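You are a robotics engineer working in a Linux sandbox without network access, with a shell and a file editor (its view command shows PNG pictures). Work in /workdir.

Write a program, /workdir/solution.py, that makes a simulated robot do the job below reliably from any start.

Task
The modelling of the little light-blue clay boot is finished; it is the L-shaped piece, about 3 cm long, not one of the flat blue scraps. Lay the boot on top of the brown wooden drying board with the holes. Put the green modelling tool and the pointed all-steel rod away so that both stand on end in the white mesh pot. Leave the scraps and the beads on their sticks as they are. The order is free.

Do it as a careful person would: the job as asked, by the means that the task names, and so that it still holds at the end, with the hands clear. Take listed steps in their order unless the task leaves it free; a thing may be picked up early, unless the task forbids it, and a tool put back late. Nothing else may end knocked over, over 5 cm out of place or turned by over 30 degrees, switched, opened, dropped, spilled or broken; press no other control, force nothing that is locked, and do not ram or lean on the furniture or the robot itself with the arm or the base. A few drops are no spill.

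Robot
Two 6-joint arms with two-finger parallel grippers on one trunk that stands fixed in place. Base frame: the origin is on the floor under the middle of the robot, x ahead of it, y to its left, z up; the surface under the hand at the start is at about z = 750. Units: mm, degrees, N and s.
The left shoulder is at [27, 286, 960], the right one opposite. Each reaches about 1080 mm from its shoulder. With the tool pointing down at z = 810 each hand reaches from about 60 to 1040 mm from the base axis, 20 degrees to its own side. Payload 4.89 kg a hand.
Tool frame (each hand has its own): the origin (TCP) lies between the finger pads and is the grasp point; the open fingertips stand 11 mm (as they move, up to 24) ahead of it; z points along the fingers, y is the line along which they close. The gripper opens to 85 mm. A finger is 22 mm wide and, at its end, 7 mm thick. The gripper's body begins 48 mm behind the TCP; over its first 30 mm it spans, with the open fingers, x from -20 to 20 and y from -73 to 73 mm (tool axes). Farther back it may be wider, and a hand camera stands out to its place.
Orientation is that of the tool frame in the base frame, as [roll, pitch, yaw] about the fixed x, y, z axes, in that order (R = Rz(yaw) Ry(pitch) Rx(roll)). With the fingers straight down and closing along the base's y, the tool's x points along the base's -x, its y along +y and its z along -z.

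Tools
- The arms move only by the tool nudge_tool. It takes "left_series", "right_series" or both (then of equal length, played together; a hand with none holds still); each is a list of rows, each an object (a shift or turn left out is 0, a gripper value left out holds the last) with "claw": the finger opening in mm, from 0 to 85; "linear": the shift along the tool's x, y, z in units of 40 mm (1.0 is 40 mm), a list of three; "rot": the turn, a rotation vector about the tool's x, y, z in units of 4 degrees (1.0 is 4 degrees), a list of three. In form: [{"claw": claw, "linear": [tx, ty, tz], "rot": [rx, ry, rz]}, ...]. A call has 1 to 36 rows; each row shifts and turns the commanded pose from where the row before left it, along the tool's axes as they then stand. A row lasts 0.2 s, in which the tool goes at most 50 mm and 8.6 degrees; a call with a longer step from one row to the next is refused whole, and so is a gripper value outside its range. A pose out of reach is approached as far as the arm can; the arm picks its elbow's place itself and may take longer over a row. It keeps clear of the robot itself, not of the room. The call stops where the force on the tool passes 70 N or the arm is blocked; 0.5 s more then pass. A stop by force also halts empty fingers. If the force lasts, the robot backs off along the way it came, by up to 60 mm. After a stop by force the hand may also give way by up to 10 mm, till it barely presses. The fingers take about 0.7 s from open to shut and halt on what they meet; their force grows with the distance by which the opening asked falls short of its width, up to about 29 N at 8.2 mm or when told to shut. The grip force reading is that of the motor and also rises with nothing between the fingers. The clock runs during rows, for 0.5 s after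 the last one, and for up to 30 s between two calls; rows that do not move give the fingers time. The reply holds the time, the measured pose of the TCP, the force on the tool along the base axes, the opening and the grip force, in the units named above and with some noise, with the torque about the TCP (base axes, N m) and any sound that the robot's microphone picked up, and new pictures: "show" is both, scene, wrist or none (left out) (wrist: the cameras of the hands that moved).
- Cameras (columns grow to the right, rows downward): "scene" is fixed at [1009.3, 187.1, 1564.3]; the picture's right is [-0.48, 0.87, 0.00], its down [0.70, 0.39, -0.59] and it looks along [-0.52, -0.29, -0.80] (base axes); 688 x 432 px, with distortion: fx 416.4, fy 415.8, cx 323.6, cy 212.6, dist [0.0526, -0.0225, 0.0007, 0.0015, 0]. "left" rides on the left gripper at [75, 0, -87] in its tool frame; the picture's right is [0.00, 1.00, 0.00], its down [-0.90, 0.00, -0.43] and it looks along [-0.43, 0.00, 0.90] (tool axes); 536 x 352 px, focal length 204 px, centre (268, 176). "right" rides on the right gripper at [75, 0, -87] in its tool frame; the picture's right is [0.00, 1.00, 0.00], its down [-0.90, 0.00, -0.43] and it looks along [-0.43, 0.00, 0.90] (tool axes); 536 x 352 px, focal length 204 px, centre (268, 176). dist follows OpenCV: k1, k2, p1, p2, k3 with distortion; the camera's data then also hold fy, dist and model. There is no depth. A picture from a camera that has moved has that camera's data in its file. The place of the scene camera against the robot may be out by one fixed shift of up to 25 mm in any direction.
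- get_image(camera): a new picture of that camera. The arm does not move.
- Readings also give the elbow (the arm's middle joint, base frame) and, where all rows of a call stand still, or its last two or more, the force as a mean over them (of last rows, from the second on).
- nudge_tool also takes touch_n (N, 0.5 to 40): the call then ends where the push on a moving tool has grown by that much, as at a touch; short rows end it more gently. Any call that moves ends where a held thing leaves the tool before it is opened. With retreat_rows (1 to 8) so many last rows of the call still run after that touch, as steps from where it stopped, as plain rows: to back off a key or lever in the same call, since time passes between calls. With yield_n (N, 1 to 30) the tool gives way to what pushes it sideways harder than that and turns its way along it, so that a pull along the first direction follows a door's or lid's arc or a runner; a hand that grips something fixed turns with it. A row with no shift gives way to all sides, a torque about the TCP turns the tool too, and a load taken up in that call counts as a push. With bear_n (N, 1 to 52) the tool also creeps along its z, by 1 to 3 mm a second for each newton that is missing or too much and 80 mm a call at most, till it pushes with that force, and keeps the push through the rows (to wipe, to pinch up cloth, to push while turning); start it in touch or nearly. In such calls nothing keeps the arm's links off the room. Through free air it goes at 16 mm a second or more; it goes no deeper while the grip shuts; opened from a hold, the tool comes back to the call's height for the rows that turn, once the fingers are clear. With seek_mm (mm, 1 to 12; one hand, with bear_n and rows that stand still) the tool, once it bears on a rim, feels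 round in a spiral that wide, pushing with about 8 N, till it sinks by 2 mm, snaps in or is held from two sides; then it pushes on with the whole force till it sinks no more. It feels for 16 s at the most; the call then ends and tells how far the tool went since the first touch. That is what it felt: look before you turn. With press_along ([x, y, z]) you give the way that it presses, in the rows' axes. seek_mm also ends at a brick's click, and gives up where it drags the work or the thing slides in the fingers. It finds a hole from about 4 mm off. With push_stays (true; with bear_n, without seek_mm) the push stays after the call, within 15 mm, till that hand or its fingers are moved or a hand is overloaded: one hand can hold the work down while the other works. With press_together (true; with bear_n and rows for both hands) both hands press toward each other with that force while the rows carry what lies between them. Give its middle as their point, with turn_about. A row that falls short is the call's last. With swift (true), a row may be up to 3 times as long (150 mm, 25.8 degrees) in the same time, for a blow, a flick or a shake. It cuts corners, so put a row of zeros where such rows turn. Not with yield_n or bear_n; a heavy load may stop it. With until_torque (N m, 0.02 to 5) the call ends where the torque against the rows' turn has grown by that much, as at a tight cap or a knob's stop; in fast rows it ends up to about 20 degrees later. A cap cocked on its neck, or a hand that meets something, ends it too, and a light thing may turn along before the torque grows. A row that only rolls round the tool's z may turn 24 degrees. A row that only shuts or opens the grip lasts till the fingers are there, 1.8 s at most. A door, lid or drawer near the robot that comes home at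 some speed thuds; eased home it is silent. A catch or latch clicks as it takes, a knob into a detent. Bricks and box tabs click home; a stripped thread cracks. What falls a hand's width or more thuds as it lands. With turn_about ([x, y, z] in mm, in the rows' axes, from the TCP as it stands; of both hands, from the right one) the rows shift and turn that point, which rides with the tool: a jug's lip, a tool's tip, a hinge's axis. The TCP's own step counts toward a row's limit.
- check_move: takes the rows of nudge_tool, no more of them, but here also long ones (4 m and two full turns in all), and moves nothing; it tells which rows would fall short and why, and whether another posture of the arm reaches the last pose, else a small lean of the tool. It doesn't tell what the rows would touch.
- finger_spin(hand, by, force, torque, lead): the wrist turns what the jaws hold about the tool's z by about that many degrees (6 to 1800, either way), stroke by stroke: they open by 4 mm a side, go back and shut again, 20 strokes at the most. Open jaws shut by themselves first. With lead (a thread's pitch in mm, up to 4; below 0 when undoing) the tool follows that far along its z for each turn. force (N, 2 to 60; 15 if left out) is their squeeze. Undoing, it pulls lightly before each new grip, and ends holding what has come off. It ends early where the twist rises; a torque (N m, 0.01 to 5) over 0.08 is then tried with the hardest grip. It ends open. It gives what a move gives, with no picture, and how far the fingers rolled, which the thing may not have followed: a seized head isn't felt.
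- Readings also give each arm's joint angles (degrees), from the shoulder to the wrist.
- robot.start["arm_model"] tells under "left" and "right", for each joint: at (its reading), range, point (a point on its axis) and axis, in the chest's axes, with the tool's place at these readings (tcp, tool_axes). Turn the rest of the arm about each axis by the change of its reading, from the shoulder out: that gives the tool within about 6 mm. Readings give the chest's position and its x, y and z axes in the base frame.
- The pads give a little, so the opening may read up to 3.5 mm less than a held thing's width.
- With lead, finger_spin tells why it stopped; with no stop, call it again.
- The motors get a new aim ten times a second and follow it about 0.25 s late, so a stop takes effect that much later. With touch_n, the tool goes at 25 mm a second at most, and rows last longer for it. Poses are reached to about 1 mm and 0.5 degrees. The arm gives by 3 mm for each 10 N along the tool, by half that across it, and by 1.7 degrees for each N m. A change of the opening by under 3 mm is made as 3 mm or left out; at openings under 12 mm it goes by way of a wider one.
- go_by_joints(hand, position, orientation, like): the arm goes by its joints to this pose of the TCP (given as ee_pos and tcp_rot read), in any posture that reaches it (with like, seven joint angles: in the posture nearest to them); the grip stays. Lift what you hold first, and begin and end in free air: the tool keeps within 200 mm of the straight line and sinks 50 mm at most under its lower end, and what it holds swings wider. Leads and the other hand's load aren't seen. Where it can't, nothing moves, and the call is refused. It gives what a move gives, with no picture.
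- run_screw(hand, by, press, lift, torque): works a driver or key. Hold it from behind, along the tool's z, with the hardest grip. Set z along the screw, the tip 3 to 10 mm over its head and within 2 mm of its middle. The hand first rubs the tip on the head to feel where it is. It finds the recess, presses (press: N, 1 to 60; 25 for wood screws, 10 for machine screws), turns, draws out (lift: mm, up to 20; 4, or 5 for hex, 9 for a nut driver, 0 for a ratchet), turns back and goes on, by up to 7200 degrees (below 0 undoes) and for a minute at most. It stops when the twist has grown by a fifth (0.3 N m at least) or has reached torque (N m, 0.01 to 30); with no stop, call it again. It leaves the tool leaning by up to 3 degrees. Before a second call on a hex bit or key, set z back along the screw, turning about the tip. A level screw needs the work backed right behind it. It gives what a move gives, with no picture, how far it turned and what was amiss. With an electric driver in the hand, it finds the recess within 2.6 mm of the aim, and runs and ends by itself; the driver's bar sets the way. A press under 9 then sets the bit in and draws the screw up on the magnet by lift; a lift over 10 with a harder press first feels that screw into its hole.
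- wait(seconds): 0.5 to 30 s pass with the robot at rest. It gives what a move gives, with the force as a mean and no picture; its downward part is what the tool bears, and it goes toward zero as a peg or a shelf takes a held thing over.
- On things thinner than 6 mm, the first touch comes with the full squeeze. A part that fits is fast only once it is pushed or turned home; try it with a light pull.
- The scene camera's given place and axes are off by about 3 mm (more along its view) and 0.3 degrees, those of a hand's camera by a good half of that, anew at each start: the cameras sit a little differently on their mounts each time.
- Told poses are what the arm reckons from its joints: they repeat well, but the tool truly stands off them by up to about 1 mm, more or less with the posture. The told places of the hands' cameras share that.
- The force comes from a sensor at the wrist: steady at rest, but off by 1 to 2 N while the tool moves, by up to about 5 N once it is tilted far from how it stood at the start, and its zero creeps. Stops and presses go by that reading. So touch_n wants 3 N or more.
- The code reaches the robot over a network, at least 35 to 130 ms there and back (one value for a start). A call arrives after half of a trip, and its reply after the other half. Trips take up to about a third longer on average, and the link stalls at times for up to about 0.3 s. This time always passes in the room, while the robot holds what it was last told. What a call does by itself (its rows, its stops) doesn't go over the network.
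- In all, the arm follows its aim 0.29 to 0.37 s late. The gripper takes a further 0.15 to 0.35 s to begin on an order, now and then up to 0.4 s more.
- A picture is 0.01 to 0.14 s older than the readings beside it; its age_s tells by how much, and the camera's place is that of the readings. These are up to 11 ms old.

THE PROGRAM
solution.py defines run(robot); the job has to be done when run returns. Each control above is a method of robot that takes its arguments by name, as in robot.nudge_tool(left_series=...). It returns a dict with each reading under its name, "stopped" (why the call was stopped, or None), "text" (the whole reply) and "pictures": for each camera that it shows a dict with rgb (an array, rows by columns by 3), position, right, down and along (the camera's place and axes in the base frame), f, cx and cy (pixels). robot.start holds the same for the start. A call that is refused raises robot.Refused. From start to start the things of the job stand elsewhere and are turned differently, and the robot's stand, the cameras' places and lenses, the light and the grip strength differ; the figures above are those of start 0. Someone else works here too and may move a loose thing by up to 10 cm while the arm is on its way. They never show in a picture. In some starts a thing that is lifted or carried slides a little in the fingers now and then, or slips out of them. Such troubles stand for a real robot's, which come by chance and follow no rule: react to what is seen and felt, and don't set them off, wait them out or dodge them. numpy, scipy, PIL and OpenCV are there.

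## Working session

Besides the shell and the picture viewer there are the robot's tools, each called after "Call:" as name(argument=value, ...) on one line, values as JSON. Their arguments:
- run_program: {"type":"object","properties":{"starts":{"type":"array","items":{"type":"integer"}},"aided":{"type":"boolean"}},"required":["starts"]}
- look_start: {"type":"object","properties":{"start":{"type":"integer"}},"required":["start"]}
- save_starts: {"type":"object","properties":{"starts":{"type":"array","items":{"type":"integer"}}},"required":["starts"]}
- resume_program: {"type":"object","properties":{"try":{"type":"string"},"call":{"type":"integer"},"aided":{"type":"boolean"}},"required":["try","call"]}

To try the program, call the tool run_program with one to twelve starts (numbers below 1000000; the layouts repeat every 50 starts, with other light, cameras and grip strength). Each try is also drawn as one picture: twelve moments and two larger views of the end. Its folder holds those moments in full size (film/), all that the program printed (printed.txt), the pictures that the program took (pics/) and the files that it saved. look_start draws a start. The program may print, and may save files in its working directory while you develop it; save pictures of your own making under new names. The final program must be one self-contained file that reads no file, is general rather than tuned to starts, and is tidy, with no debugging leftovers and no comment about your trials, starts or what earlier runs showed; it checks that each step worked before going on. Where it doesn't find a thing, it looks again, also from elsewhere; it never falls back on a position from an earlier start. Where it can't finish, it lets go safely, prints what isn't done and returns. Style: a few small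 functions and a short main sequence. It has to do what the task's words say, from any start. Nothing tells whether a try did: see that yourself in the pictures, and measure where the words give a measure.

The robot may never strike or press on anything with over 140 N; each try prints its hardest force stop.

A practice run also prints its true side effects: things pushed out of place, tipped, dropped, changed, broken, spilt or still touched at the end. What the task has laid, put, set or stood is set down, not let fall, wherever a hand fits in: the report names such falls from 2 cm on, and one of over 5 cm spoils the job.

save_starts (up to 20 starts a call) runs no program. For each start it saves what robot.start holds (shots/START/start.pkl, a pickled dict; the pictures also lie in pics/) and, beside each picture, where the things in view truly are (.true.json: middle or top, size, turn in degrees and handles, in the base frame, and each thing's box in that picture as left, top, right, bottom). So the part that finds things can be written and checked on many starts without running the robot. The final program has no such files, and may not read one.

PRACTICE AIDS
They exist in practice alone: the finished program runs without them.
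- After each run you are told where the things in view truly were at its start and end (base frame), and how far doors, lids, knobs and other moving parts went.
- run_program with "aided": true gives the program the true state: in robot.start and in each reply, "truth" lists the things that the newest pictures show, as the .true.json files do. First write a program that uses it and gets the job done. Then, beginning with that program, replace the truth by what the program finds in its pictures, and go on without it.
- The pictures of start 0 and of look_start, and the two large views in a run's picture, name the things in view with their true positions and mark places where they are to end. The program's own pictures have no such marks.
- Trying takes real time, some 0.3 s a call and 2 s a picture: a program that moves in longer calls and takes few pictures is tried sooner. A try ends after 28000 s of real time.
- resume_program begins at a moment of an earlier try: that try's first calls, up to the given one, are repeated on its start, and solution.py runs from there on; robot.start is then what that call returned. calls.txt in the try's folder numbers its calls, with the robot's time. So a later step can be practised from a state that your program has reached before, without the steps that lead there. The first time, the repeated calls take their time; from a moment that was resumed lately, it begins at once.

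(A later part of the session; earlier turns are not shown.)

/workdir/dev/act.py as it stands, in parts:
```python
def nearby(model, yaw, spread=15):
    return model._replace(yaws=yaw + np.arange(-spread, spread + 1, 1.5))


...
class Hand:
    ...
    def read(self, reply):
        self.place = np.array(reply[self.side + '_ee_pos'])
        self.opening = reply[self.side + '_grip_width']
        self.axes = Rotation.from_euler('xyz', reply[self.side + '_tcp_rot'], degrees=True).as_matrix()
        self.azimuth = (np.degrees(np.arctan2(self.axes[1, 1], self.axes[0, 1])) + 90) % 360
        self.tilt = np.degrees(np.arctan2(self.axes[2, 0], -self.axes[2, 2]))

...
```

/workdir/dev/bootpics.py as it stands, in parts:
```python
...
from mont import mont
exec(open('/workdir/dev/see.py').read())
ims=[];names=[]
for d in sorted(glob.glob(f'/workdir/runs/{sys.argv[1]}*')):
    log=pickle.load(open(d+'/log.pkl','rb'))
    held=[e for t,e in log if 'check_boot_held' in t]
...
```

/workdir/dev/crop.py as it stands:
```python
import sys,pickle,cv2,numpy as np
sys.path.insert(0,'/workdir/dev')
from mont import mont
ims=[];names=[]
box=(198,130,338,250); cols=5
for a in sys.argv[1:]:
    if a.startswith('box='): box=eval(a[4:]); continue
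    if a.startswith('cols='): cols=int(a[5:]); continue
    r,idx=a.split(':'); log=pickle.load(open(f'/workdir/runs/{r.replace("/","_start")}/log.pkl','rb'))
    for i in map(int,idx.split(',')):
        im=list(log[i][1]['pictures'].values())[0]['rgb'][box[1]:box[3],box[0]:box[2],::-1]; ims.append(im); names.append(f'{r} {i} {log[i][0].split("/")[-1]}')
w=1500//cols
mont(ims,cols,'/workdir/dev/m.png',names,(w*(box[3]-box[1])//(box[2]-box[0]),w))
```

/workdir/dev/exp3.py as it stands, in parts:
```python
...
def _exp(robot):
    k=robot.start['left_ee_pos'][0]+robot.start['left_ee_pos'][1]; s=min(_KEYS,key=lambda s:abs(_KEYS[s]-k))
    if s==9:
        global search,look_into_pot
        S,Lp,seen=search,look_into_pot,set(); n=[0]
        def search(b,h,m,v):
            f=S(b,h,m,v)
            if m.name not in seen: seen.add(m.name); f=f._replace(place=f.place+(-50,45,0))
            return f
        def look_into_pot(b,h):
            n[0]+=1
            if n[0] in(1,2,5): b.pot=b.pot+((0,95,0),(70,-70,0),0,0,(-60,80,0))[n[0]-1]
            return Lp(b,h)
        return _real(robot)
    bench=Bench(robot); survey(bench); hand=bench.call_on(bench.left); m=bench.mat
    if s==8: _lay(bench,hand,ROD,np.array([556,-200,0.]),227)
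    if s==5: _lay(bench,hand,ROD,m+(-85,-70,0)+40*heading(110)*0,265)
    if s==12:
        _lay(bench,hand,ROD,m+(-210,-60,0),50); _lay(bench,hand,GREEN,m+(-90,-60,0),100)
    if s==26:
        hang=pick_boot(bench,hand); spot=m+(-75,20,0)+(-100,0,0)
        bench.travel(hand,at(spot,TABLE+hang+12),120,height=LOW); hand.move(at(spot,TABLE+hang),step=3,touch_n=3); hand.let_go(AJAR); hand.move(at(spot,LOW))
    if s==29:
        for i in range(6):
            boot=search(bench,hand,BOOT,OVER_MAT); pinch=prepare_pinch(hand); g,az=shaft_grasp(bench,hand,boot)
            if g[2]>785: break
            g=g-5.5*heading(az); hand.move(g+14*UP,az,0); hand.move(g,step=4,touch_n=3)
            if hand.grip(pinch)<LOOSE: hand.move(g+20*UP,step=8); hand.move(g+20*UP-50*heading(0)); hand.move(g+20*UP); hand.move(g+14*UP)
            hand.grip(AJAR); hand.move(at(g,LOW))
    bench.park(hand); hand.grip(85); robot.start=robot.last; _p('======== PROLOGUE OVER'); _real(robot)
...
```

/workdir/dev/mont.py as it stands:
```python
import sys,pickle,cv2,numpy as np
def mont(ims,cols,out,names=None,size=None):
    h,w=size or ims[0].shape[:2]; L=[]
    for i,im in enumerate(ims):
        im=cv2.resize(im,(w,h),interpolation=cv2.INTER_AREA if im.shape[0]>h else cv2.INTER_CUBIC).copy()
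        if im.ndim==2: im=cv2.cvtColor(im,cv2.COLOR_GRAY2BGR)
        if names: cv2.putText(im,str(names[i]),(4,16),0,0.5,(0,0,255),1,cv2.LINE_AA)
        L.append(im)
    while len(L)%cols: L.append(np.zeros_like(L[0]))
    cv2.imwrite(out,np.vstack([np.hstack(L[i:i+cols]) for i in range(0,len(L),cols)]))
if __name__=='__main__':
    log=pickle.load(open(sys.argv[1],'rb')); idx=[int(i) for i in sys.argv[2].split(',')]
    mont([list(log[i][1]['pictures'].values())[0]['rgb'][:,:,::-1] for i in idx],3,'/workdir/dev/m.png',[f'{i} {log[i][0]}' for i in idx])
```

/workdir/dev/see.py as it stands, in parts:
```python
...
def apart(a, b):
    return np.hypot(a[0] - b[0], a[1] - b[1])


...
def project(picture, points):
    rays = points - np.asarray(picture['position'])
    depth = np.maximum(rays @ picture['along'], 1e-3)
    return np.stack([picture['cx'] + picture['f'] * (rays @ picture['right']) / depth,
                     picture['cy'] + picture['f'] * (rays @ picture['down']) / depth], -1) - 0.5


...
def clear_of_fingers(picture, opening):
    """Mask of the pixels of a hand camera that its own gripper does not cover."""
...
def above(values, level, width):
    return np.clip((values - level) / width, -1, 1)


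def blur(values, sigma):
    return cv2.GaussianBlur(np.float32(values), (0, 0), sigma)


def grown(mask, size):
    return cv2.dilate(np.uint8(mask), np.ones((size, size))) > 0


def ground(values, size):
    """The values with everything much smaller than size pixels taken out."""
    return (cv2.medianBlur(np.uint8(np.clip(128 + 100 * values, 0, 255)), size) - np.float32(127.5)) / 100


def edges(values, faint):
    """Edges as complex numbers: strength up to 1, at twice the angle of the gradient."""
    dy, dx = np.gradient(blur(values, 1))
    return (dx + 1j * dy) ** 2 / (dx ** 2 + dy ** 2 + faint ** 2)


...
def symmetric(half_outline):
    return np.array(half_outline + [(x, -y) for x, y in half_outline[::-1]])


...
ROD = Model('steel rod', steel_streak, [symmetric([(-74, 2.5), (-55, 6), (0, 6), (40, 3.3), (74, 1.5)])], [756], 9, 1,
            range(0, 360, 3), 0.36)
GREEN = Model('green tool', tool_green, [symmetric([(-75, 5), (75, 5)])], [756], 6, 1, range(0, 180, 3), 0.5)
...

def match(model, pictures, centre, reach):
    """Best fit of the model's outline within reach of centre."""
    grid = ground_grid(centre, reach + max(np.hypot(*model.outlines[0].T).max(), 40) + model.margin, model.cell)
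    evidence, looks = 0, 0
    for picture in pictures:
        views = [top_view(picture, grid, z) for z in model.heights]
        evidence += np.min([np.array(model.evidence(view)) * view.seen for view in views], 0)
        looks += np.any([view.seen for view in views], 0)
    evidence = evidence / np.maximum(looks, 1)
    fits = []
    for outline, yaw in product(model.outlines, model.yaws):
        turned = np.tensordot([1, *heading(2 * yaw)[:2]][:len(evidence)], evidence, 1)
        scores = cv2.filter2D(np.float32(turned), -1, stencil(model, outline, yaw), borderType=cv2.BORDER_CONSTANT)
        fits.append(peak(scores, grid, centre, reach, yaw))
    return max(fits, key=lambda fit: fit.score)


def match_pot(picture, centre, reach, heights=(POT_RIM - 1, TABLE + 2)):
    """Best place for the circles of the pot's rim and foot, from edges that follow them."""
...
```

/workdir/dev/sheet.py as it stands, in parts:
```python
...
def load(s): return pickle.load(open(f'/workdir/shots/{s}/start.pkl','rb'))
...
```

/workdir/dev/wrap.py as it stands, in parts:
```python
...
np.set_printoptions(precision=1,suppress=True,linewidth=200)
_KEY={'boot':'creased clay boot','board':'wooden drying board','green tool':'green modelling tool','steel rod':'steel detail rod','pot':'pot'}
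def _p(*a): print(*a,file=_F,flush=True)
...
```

```bash
cd /workdir && sed -n '/PROLOGUE/,$p' runs/020_start12/trace.txt | grep -E "MATCH (search|confirm) (steel|green)|TROUBLE|truth (green|steel)|pick_tool . t.*claw 0|STOP.*(left the|passed|70)|look_at_tool picture" | sed -E 's/STOP stopped in (row [0-9]+) \(.... hand\)/STOP \1/; s/modelling |detail //; s/; the comm.*//' | cut -c1-185 | head -60; python dev/crop.py box=68,20,468,352 cols=3 020/8:15,16 020/5:15,16,41,42
```

```text
   MATCH search steel rod 0.24 [517. -97.] 231 err [18. 18.] true_yaw -130.0 z 753.0
   MATCH search steel rod 0.28 [649. 229.] 183 err [150. 344.] true_yaw -130.0 z 753.0
   MATCH search steel rod 0.53 [ 497. -114.] 231 err [-2.  1.] true_yaw -130.0 z 753.0
104 pick_tool/look_at_tool picture 20
   MATCH confirm steel rod 0.50 [ 497. -116.] 231.0 err [-2. -1.] true_yaw -130.0 z 753.0
109 pick_tool l t 189.7 claw 0 [ 472.6 -147.4  775.1] [ 180.    0. -129.] F [1.1, -0.7, 1.0] w 4.7 g 17.6  
     truth steel rod [ 498. -114.  793.] -129.0 1
     truth steel rod [ 498. -114.  926.] -129.0 1
     truth steel rod [573. 212. 934.] -137.0 12
     truth steel rod [473. 134. 846.] -136.0 70
     truth steel rod [489. 133. 814.] -126.0 115
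115 stand_in_pot l t 199.2 n9  [ 491.2  152.5 1021.9] [-179.  -74. -138.] F [0.9, 0.5, -2.0] w 0.0 g 16.4 STOP row 1: the held thing left the tool
  TROUBLE ('it slipped out of the fingers',)
   MATCH search green tool 0.56 [ 619. -114.] 93 err [ 2. -2.] true_yaw -89.0 z 756.0
125 pick_tool/look_at_tool picture 25
   MATCH confirm green tool 0.58 [ 618. -108.] 93.0 err [1. 4.] true_yaw -89.0 z 756.0
     truth green tool [650. -82. 756.] -90.0 0
130 pick_tool l t 225.1 claw 0 [617.  -69.  778.2] [-180.    0.  100.] F [0.4, -0.3, 1.0] w 0.0 g 15.2  
  TROUBLE ('the fingers did not get hold of the green tool',)
   MATCH search green tool 0.56 [651. -80.] 93 err [1. 2.] true_yaw -90.0 z 756.0
143 pick_tool/look_at_tool picture 29
   MATCH confirm green tool 0.58 [650. -78.] 91.5 err [0. 4.] true_yaw -90.0 z 756.0
148 pick_tool l t 257.0 claw 0 [652.4 -56.7 782.5] [180.   0.  92.] F [2.9, -0.7, 8.4] w 5.7 g 18.4  
     truth green tool [642. -82. 756.] -98.0 0
149 pick_tool l t 258.0 n4  [649.5 -54.7 798.5] [-180.    0.   92.] F [0.4, -0.7, 0.7] w 0.0 g 15.7 STOP row 3: the held thing left the tool
  TROUBLE ('it slipped out of the fingers',)
   MATCH search green tool 0.58 [644. -84.] 84 err [ 2. -2.] true_yaw -98.0 z 756.0
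161 pick_tool/look_at_tool picture 33
   MATCH confirm green tool 0.61 [645. -84.] 84.0 err [ 3. -2.] true_yaw -98.0 z 756.0
166 pick_tool l t 288.4 claw 0 [ 641.8 -107.8  782.1] [180.   0. -98.] F [1.6, -0.8, 7.9] w 6.8 g 19.8  
     truth green tool [635. -82. 756.] -97.0 0
167 pick_tool l t 289.8 n4  [ 639.5 -107.7  804.6] [180.   0. -98.] F [0.7, -0.8, 0.2] w 0.0 g 14.8 STOP row 4: the held thing left the tool
  TROUBLE ('it slipped out of the fingers',)
   MATCH search green tool 0.57 [637. -83.] 84 err [ 2. -1.] true_yaw -97.0 z 756.0
179 pick_tool/look_at_tool picture 37
   MATCH confirm green tool 0.60 [639. -79.] 84.0 err [4. 3.] true_yaw -97.0 z 756.0
184 pick_tool l t 317.9 claw 0 [ 635.9 -103.6  782.1] [-180.    0.  -98.] F [1.9, -2.8, 8.3] w 6.0 g 19.5  
     truth green tool [628. -80. 756.] -96.0 0
185 pick_tool l t 319.1 n4  [ 633.3 -102.6  804.7] [180.   0. -98.] F [0.6, -0.9, 0.4] w 0.0 g 15.3 STOP row 4: the held thing left the tool
  TROUBLE ('it slipped out of the fingers',)
   MATCH search green tool 0.55 [629. -83.] 84 err [ 1. -3.] true_yaw -96.0 z 756.0
197 pick_tool/look_at_tool picture 41
   MATCH confirm green tool 0.61 [631. -79.] 85.5 err [3. 1.] true_yaw -96.0 z 756.0
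202 pick_tool l t 347.0 claw 0 [ 627.1 -103.2  782.3] [-180.   -0.  -97.] F [1.7, -1.2, 8.2] w 6.8 g 19.5  
     truth green tool [620. -79. 756.] -99.0 0
203 pick_tool l t 348.3 n4  [ 626.1 -102.2  802.9] [-180.   -0.  -97.] F [0.2, -0.4, 0.6] w 0.0 g 15.0 STOP row 4: the held thing left the tool
  TROUBLE ('it slipped out of the fingers',)
   MATCH search green tool 0.55 [621. -82.] 81 err [ 1. -3.] true_yaw -99.0 z 756.0
215 pick_tool/look_at_tool picture 45
   MATCH confirm green tool 0.61 [623. -80.] 82.5 err [ 3. -1.] true_yaw -99.0 z 756.0
220 pick_tool l t 376.1 claw 0 [ 618.7 -104.6  781.9] [ 180.    0. -100.] F [2.2, -2.1, 7.5] w 3.6 g 16.8  
     truth green tool [613. -78. 756.] -102.0 0
221 pick_tool l t 377.3 n4  [ 616.4 -103.1  802.9] [ 180.    0. -100.] F [0.0, -0.4, 0.3] w 0.0 g 16.0 STOP row 4: the held thing left the tool
  TROUBLE ('it slipped out of the fingers',)
   MATCH search green tool 0.55 [615. -77.] 81 err [2. 1.] true_yaw -102.0 z 756.0
233 pick_tool/look_at_tool picture 49
   MATCH confirm green tool 0.61 [616. -79.] 79.5 err [ 3. -1.] true_yaw -102.0 z 756.0
238 pick_tool l t 405.4 claw 0 [ 611.2 -103.3  782.3] [ 180.    0. -102.] F [1.7, -1.2, 7.2] w 6.5 g 19.2  
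     truth green tool [592. -74. 756.] -87.0 0
239 pick_tool l t 406.9 n4  [ 608.6 -101.6  804.6] [ 180.    0. -103.] F [0.2, -0.9, -0.3] w 0.0 g 15.6 STOP row 4: the held thing left the tool
```

View /workdir/dev/m.png

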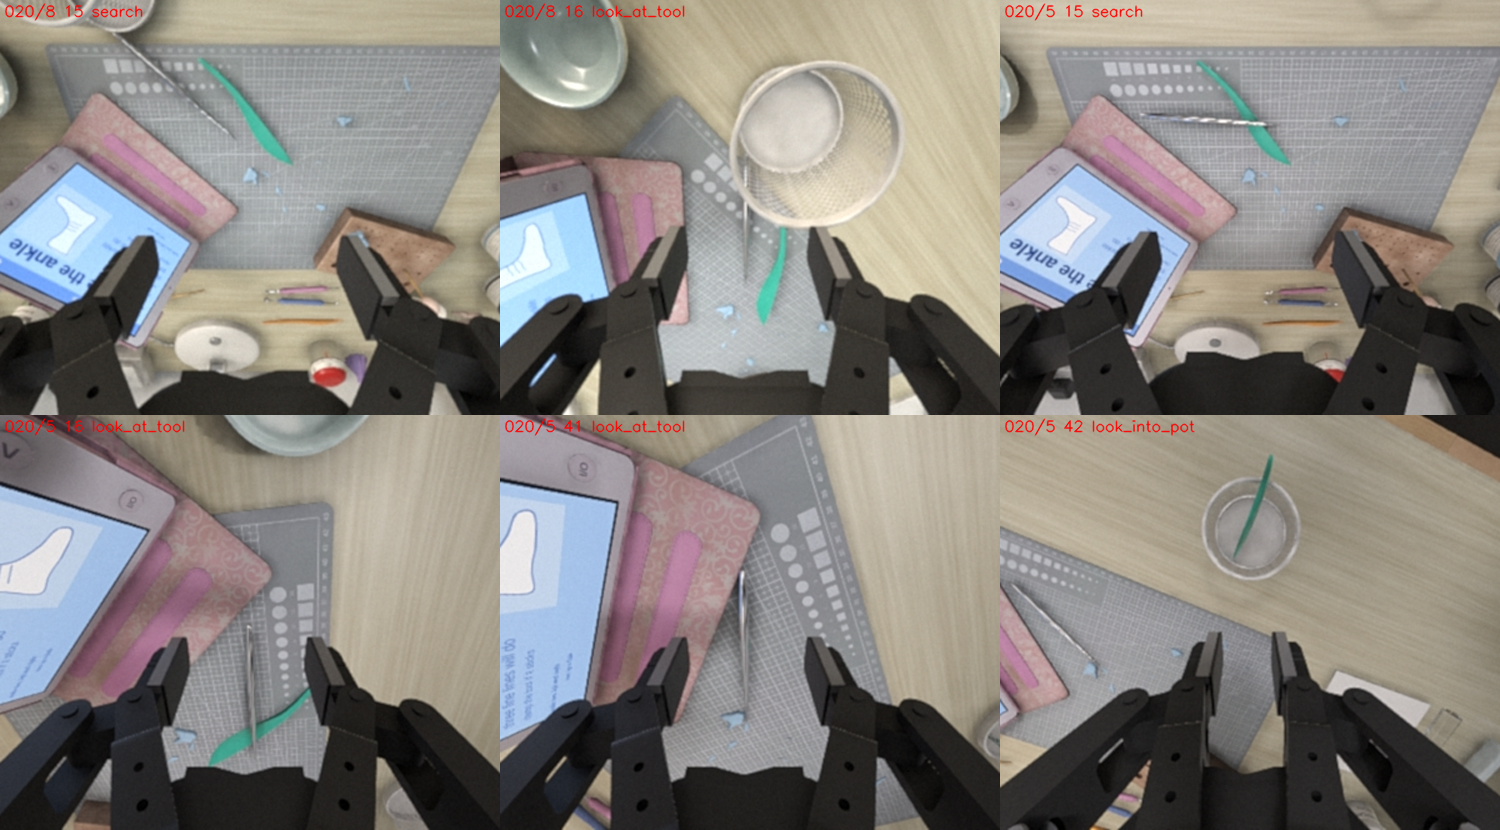

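```bash
cd /workdir && cat > dev/ev11.py <<'E'
import pickle,glob,sys,numpy as np
exec(open('/workdir/dev/see.py').read())
def bare_streak(view):
    light=blur(view.light,1); sides=-edges(view.light,0.025); ok=~grown(blur(view.green,1)>0.1,13)
    return [(1+above(blur(np.abs(light-ground(light,21)),1.5),0.06,0.04))/2*ok,sides.real*ok,sides.imag*ok]
res={}; G=[]
GR=GREEN._replace(outlines=[symmetric([(-75,3),(-30,4.5),(15,7.5),(50,8),(75,2)])],yaws=range(0,360,3))
for d in sorted(glob.glob('/workdir/runs/01[4-7]*')+glob.glob('/workdir/runs/020*')):
    for t,e in pickle.load(open(d+'/log.pkl','rb')):
        T={x['name']:np.array(x.get('centre',x.get('top'))) for x in e['truth']}
        pic=dict(list(e['pictures'].values())[0]); pic['clear']=clear_of_fingers(pic,e['opening'])
        g=[x for x in e['truth'] if x['name']=='green modelling tool']
        if t.endswith('search') and 'pick_tool' in t and g and g[0]['centre'][2]<770 and apart(g[0]['centre'],pic['position'])<170:
            f=match(GR,[pic],T['green modelling tool'],15); b=match(nearby(GR,f.yaw+180),[pic],T['green modelling tool'],15); G.append((f.score,b.score,(f.yaw-g[0]['yaw']+180)%360-180,*(f.place-T['green modelling tool'])[:2]))
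        if 'look_into_pot' not in t or 'survey' in t or 'pot' not in T: continue
        pot=match_pot(pic,T['pot'],25)
        if apart(pic['position'],pot.place)>25 or pot.score<.3: continue
        ins=lambda n: n in T and apart(T[n],T['pot'])<40 and T[n][2]<830
        key=(bool(ins('steel detail rod')),bool(ins('green modelling tool')))
        sc=[]
        for ev,o,r in ((steel_streak,(-22,22),18),(bare_streak,(-22,22),18),(steel_streak,(0,65),14),(bare_streak,(0,65),14),(bare_streak,(-10,55),16),(tool_green,(0,65),14),(tool_green,(-10,55),16)):
            sc.append(match(ROD._replace(evidence=ev,outlines=[symmetric([(o[0],5),(o[1],5)])],heights=[760],yaws=range(0,360,6)),[pic],pot.place,r).score)
        res.setdefault(key,[]).append(sc)
for k,v in res.items():
    v=np.array(v); print(k,len(v),'min',v.min(0).round(2),'max',v.max(0).round(2))
G=np.array(G); print(len(G),'green',G.min(0).round(2),G.max(0).round(2),'margin',(G[:,0]-G[:,1]).min().round(3),'wrong',(np.abs(G[:,2])>90).sum())
E
python dev/ev11.py; grep -h "STOP" runs/020_start12/trace.txt | grep -v -E "left the tool|as much as" | cut -c1-250
```

```text
256 pick_tool l t 434.9 claw 0 [592.5 -52.9 782.8] [-180.    0.   92.] F [0.3, 0.5, 2.4] w 0.0 g 15.4 STOP stopped in row 1 (left hand): the force on the tool passed its limit at 70 N (the readings are from after the  ('EXTRA', ['stops so far: 1, theTraceback (most recent call last):
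  File "/workdir/dev/ev11.py", line 14, in <module>
    f=match(GR,[pic],T['green modelling tool'],15); b=match(nearby(GR,f.yaw+180),[pic],T['green modelling tool'],15); G.append((f.score,b.score,(f.yaw-g[0]['yaw']+180)%360-180,*(f.place-T['green modelling tool'])[:2]))
                                                            ^^^^^^
NameError: name 'nearby' is not defined
```

```bash
cd /workdir && sed -i "s#^exec(open('/workdir/dev/see.py').read())#exec(open('/workdir/dev/see.py').read()+open('/workdir/dev/act.py').read())#" dev/ev11.py && python dev/ev11.py; grep -B6 "^256 " runs/020_start12/trace.txt | cut -c1-170
```

```text
(False, False) 69 min [0.02 0.02 0.03 0.03 0.03 0.   0.  ] max [0.08 0.07 0.21 0.2  0.13 0.11 0.03]
(True, False) 90 min [0.13 0.14 0.19 0.24 0.2  0.   0.  ] max [0.66 0.66 0.65 0.65 0.66 0.3  0.22]
(True, True) 24 min [0.07 0.07 0.06 0.06 0.06 0.42 0.48] max [0.61 0.6  0.57 0.57 0.57 0.75 0.77]
(False, True) 12 min [0.05 0.03 0.07 0.04 0.04 0.5  0.49] max [0.09 0.05 0.08 0.08 0.08 0.54 0.54]
87 green [ 0.65  0.49  0.   -8.   -5.  ] [0.74 0.58 2.   2.   2.  ] margin 0.133 wrong 0
   MATCH confirm green tool 0.58 [593. -75.] 94.5 err [ 1. -1.] true_yaw -87.0 z 756.0
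252 pick_tool l t 426.6 claw 26 [588.  -20.6 835.2] [-180.    0.   96.] F [0.7, -0.7, -0.1] w 26.0 g 0.0  
253 pick_tool l t 427.5 n1  [591.  -52.6 835.2] [-180.   -0.   92.] F [0.7, -0.7, -0.5] w 26.0 g 0.0  
254 pick_tool l t 432.6 n22  [591.6 -52.5 777. ] [-180.    0.   92.] F [0.5, -1.0, 0.2] w 26.0 g 0.1 STOP stopped in row 22 (left hand): the force on the tool changed by 
255 pick_tool l t 433.6 n1  [591.5 -52.5 778. ] [-180.    0.   92.] F [0.9, -0.8, -0.1] w 26.0 g 0.0  
     truth green modelling tool [585. -74. 757.] -93.0 4
256 pick_tool l t 434.9 claw 0 [592.5 -52.9 782.8] [-180.    0.   92.] F [0.3, 0.5, 2.4] w 0.0 g 15.4 STOP stopped in row 1 (left hand): the force on the tool passed its 
```

```bash
cd /workdir; ls; cat dev/see.py
```

```text
dev
pics
runs
shots
solution.py
start0
"""Lay the clay boot on the drying board and stand the two modelling tools in the mesh pot."""
from collections import deque, namedtuple
from functools import partial
from itertools import cycle, product

import cv2
import numpy as np
from scipy.spatial.transform import Rotation

UP = np.array([0.0, 0.0, 1.0])
TABLE, MAT_TOP, BOARD_TOP, POT_RIM = 750, 753, 778, 848
POT_RADIUS = 40


# ---------------------------------------------------------------- geometry

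def heading(azimuth):
    return np.array([np.cos(np.radians(azimuth)), np.sin(np.radians(azimuth)), 0.0])


def at(point, z):
    return np.array([point[0], point[1], z], float)


def apart(a, b):
    return np.hypot(a[0] - b[0], a[1] - b[1])


def aligned(yaw, azimuth):
    """Of the two directions along a line at yaw, the one nearer to azimuth."""
    return azimuth + (yaw - azimuth + 90) % 180 - 90


def attitude(azimuth, tilt=0):
    """Tool axes with the camera toward azimuth and the fingers leaning that way by tilt."""
    side, lean = heading(azimuth), np.radians(tilt)
    x = np.cos(lean) * side + np.sin(lean) * UP
    z = np.sin(lean) * side - np.cos(lean) * UP
    return np.c_[x, np.cross(z, x), z]


def project(picture, points):
    rays = points - np.asarray(picture['position'])
    depth = np.maximum(rays @ picture['along'], 1e-3)
    return np.stack([picture['cx'] + picture['f'] * (rays @ picture['right']) / depth,
                     picture['cy'] + picture['f'] * (rays @ picture['down']) / depth], -1) - 0.5


# ---------------------------------------------------------------- seeing

def clear_of_fingers(picture, opening):
    """Mask of the pixels of a hand camera that its own gripper does not cover."""
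    camera = dict(picture, position=(75, 0, -87), right=(0, 1, 0), down=(-0.904, 0, -0.427), along=(-0.427, 0, 0.904))
    half, tip = opening / 2, 25 - 13 * (opening / 85) ** 2.5
    finger = [(12, half - 1, tip), (12, half + 9, tip), (-12, half - 1, tip), (12, half - 1, tip - 40),
              (15, half + 15, tip - 30), (-20, half - 1, tip - 60)]
    knuckle = [(15, half + 16, tip - 34), (15, half - 1, tip - 34), (21, half / 2 + 48, -60), (21, 62, -85),
               (-20, half * 0.8, -55), (21, half / 2, -85)]
    palm = [(18, 40, -56), (18, 0, -56), (18, 0, -85), (18, 45, -85)]
    mask = np.ones(picture['rgb'].shape[:2], np.uint8)
    for part in (finger, knuckle, palm):
        for side in (1, -1):
            outline = project(camera, np.array(part) * (1, side, 1))
            cv2.fillConvexPoly(mask, cv2.convexHull(np.int32(np.round(outline))), 0)
    return cv2.erode(mask, np.ones((3, 3)))


View = namedtuple('View', 'blue green light seen')


def ground_grid(centre, half, cell):
    steps = cell * np.arange(-np.ceil(half / cell), np.ceil(half / cell) + 1)
    return np.dstack(np.meshgrid(centre[0] + steps, centre[1] + steps))


def within(grid, centre, radius):
    return np.linalg.norm(grid - centre[:2], axis=2) < radius


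def top_view(picture, grid, z):
    """The picture laid flat on the plane at height z, as log colours against the plain ground."""
    pixels = project(picture, np.dstack([grid, np.full(grid.shape[:2], z)])).astype(np.float32)
    seen = cv2.remap(picture['clear'], pixels, None, cv2.INTER_NEAREST) > 0
    r, g, b = cv2.split(np.log(cv2.remap(picture['rgb'], pixels, None, cv2.INTER_LINEAR).astype(np.float32) + 8))
    blue, green, light = b - r, g - (r + b) / 2, (r + g + b) / 3
    plain = seen & (np.abs(green) < 0.08) & (np.abs(blue) < 0.3)
    usual_blue, usual_light = (np.median(plane[plain]) if plain.any() else 0 for plane in (blue, light))
    return View((blue - usual_blue) * seen, green * seen, (light - usual_light) * seen, seen)


def above(values, level, width):
    return np.clip((values - level) / width, -1, 1)


def blur(values, sigma):
    return cv2.GaussianBlur(np.float32(values), (0, 0), sigma)


def grown(mask, size):
    return cv2.dilate(np.uint8(mask), np.ones((size, size))) > 0


def ground(values, size):
    """The values with everything much smaller than size pixels taken out."""
    return (cv2.medianBlur(np.uint8(np.clip(128 + 100 * values, 0, 255)), size) - np.float32(127.5)) / 100


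def edges(values, faint):
    """Edges as complex numbers: strength up to 1, at twice the angle of the gradient."""
    dy, dx = np.gradient(blur(values, 1))
    return (dx + 1j * dy) ** 2 / (dx ** 2 + dy ** 2 + faint ** 2)


def mat_grey(view):
    return [np.minimum(above(view.blue, 0.11, 0.05), -above(np.abs(view.green), 0.08, 0.03))]


def clay_blue(view):
    around = cv2.dilate(ground(view.blue, 61), np.ones((31, 31)))
    return [np.minimum(above(view.blue - around, 0.1, 0.06), -above(np.abs(view.green), 0.15, 0.05))]


def tool_green(view):
    return [np.minimum(above(view.green, 0.2, 0.1), above(view.blue, 0.15, 0.1))]


def wood_brown(view):
    red = -view.blue / 2 - view.green
    usual = np.median(red[view.seen]) if view.seen.any() else 0
    return [np.minimum(above(red - usual, 0.095, 0.03), above(view.green, -0.12, 0.04))]


def steel_streak(view):
    """Thin streaks on plain ground that is alike on both sides, and the direction of their edges."""
    light, green, blue = blur(view.light, 1), blur(view.green, 1.5), blur(view.blue, 1.5)
    coloured = (green < -0.065) | (green > 0.13) | (np.abs(blue) > 0.3) | (blue / 2 + green < -0.11)
    step = cv2.morphologyEx(ground(blue, 21), cv2.MORPH_GRADIENT, np.ones((11, 11)))
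    plain = ~grown(~grown(~coloured, 4), 15) * ~grown(~view.seen, 11) * (1 - above(step, 0.1, 0.04)) / 2
    streak = (1 + above(blur(np.abs(light - ground(light, 21)), 1.5), 0.06, 0.04)) / 2
    sides = -edges(view.light, 0.025)
    return [streak * plain, sides.real * plain, sides.imag * plain]


def symmetric(half_outline):
    return np.array(half_outline + [(x, -y) for x, y in half_outline[::-1]])


# outlines: mm, x along the thing's yaw; heights: planes on which it has to show; margin: width of the
# border that has to look different; cell: mm a pixel; sure: least score that counts as found.
Model = namedtuple('Model', 'name evidence outlines heights margin cell yaws sure')
Found = namedtuple('Found', 'score place yaw')

BOOT_SIDE = np.array([(-6, 6), (3, 5.7), (19, 6.8), (20.5, -6), (4, -6.2), (2, -8.5), (-0.5, -15.5), (-5.5, -20),
                      (-9.3, -16), (-8.2, -3)])
BOOT = Model('boot', clay_blue, [BOOT_SIDE, BOOT_SIDE * (1, -1)], [758], 3, 0.7, range(0, 360, 6), 0.58)
UPRIGHT_BOOT = Model('boot', clay_blue, [symmetric([(-6, 2.5), (-2.5, 6), (2.5, 6), (6, 2.5)])], [757, 777], 3, 0.7,
                     [0], 0.5)
MAT = Model('mat', mat_grey, [symmetric([(-150, 225), (-90, 225)])], [MAT_TOP], 28, 4, [0], 0.3)
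BOARD = Model('board', wood_brown, [symmetric([(-80, 50), (80, 50)])], [MAT_TOP + 2, BOARD_TOP], 12, 2,
              range(0, 180, 3), 0.45)
ROD = Model('steel rod', steel_streak, [symmetric([(-74, 2.5), (-55, 6), (0, 6), (40, 3.3), (74, 1.5)])], [756], 9, 1,
            range(0, 360, 3), 0.36)
GREEN = Model('green tool', tool_green, [symmetric([(-75, 5), (75, 5)])], [756], 6, 1, range(0, 180, 3), 0.5)


def stencil(model, outline, yaw):
    """Filter that weighs the inside of the turned outline against its border."""
    radius = int((np.hypot(*outline.T).max() + model.margin) / model.cell) + 1
    corners = outline @ np.array([heading(yaw)[:2], heading(yaw + 90)[:2]]) / model.cell + radius
    inside = cv2.fillPoly(np.zeros((2 * radius + 1,) * 2, np.uint8), [np.int32(np.round(corners * 16))], 1, shift=4)
    border = (cv2.distanceTransform(1 - inside, cv2.DIST_L2, 3) * model.cell <= model.margin) & (inside == 0)
    return np.float32(inside / inside.sum() - border / border.sum()) / 2


def peak(scores, grid, centre, reach, yaw=0):
    scores = np.where(np.abs(grid - centre[:2]).max(2) <= reach, scores, -1)
    best = np.unravel_index(scores.argmax(), scores.shape)
    return Found(float(scores[best]), at(grid[best], 0), yaw)


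def match(model, pictures, centre, reach):
    """Best fit of the model's outline within reach of centre."""
    grid = ground_grid(centre, reach + max(np.hypot(*model.outlines[0].T).max(), 40) + model.margin, model.cell)
    evidence, looks = 0, 0
    for picture in pictures:
        views = [top_view(picture, grid, z) for z in model.heights]
        evidence += np.min([np.array(model.evidence(view)) * view.seen for view in views], 0)
        looks += np.any([view.seen for view in views], 0)
    evidence = evidence / np.maximum(looks, 1)
    fits = []
    for outline, yaw in product(model.outlines, model.yaws):
        turned = np.tensordot([1, *heading(2 * yaw)[:2]][:len(evidence)], evidence, 1)
        scores = cv2.filter2D(np.float32(turned), -1, stencil(model, outline, yaw), borderType=cv2.BORDER_CONSTANT)
        fits.append(peak(scores, grid, centre, reach, yaw))
    return max(fits, key=lambda fit: fit.score)


def match_pot(picture, centre, reach, heights=(POT_RIM - 1, TABLE + 2)):
    """Best place for the circles of the pot's rim and foot, from edges that follow them."""
    grid = ground_grid(centre, reach + 50, 1.5)
    offsets = ground_grid((0, 0), 46, 1.5) @ (1, 1j)
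    band = np.exp(-((np.abs(offsets) - POT_RADIUS) / 2.5) ** 2)
    ring = band / band.sum() * np.exp(2j * np.angle(offsets))
    scores = []
    for z in heights:
        view = top_view(picture, grid, z)
        lines = (0.6 * edges(view.light, 0.018) + 0.4 * edges(view.blue, 0.012)) * ~grown(~view.seen, 7)
        scores.append(sum(cv2.filter2D(np.float32(part(lines)), -1, np.float32(part(ring))) for part in (np.real, np.imag)))
    return peak((np.mean(scores, 0) + np.min(scores, 0)) / 2, grid, centre, reach)
```

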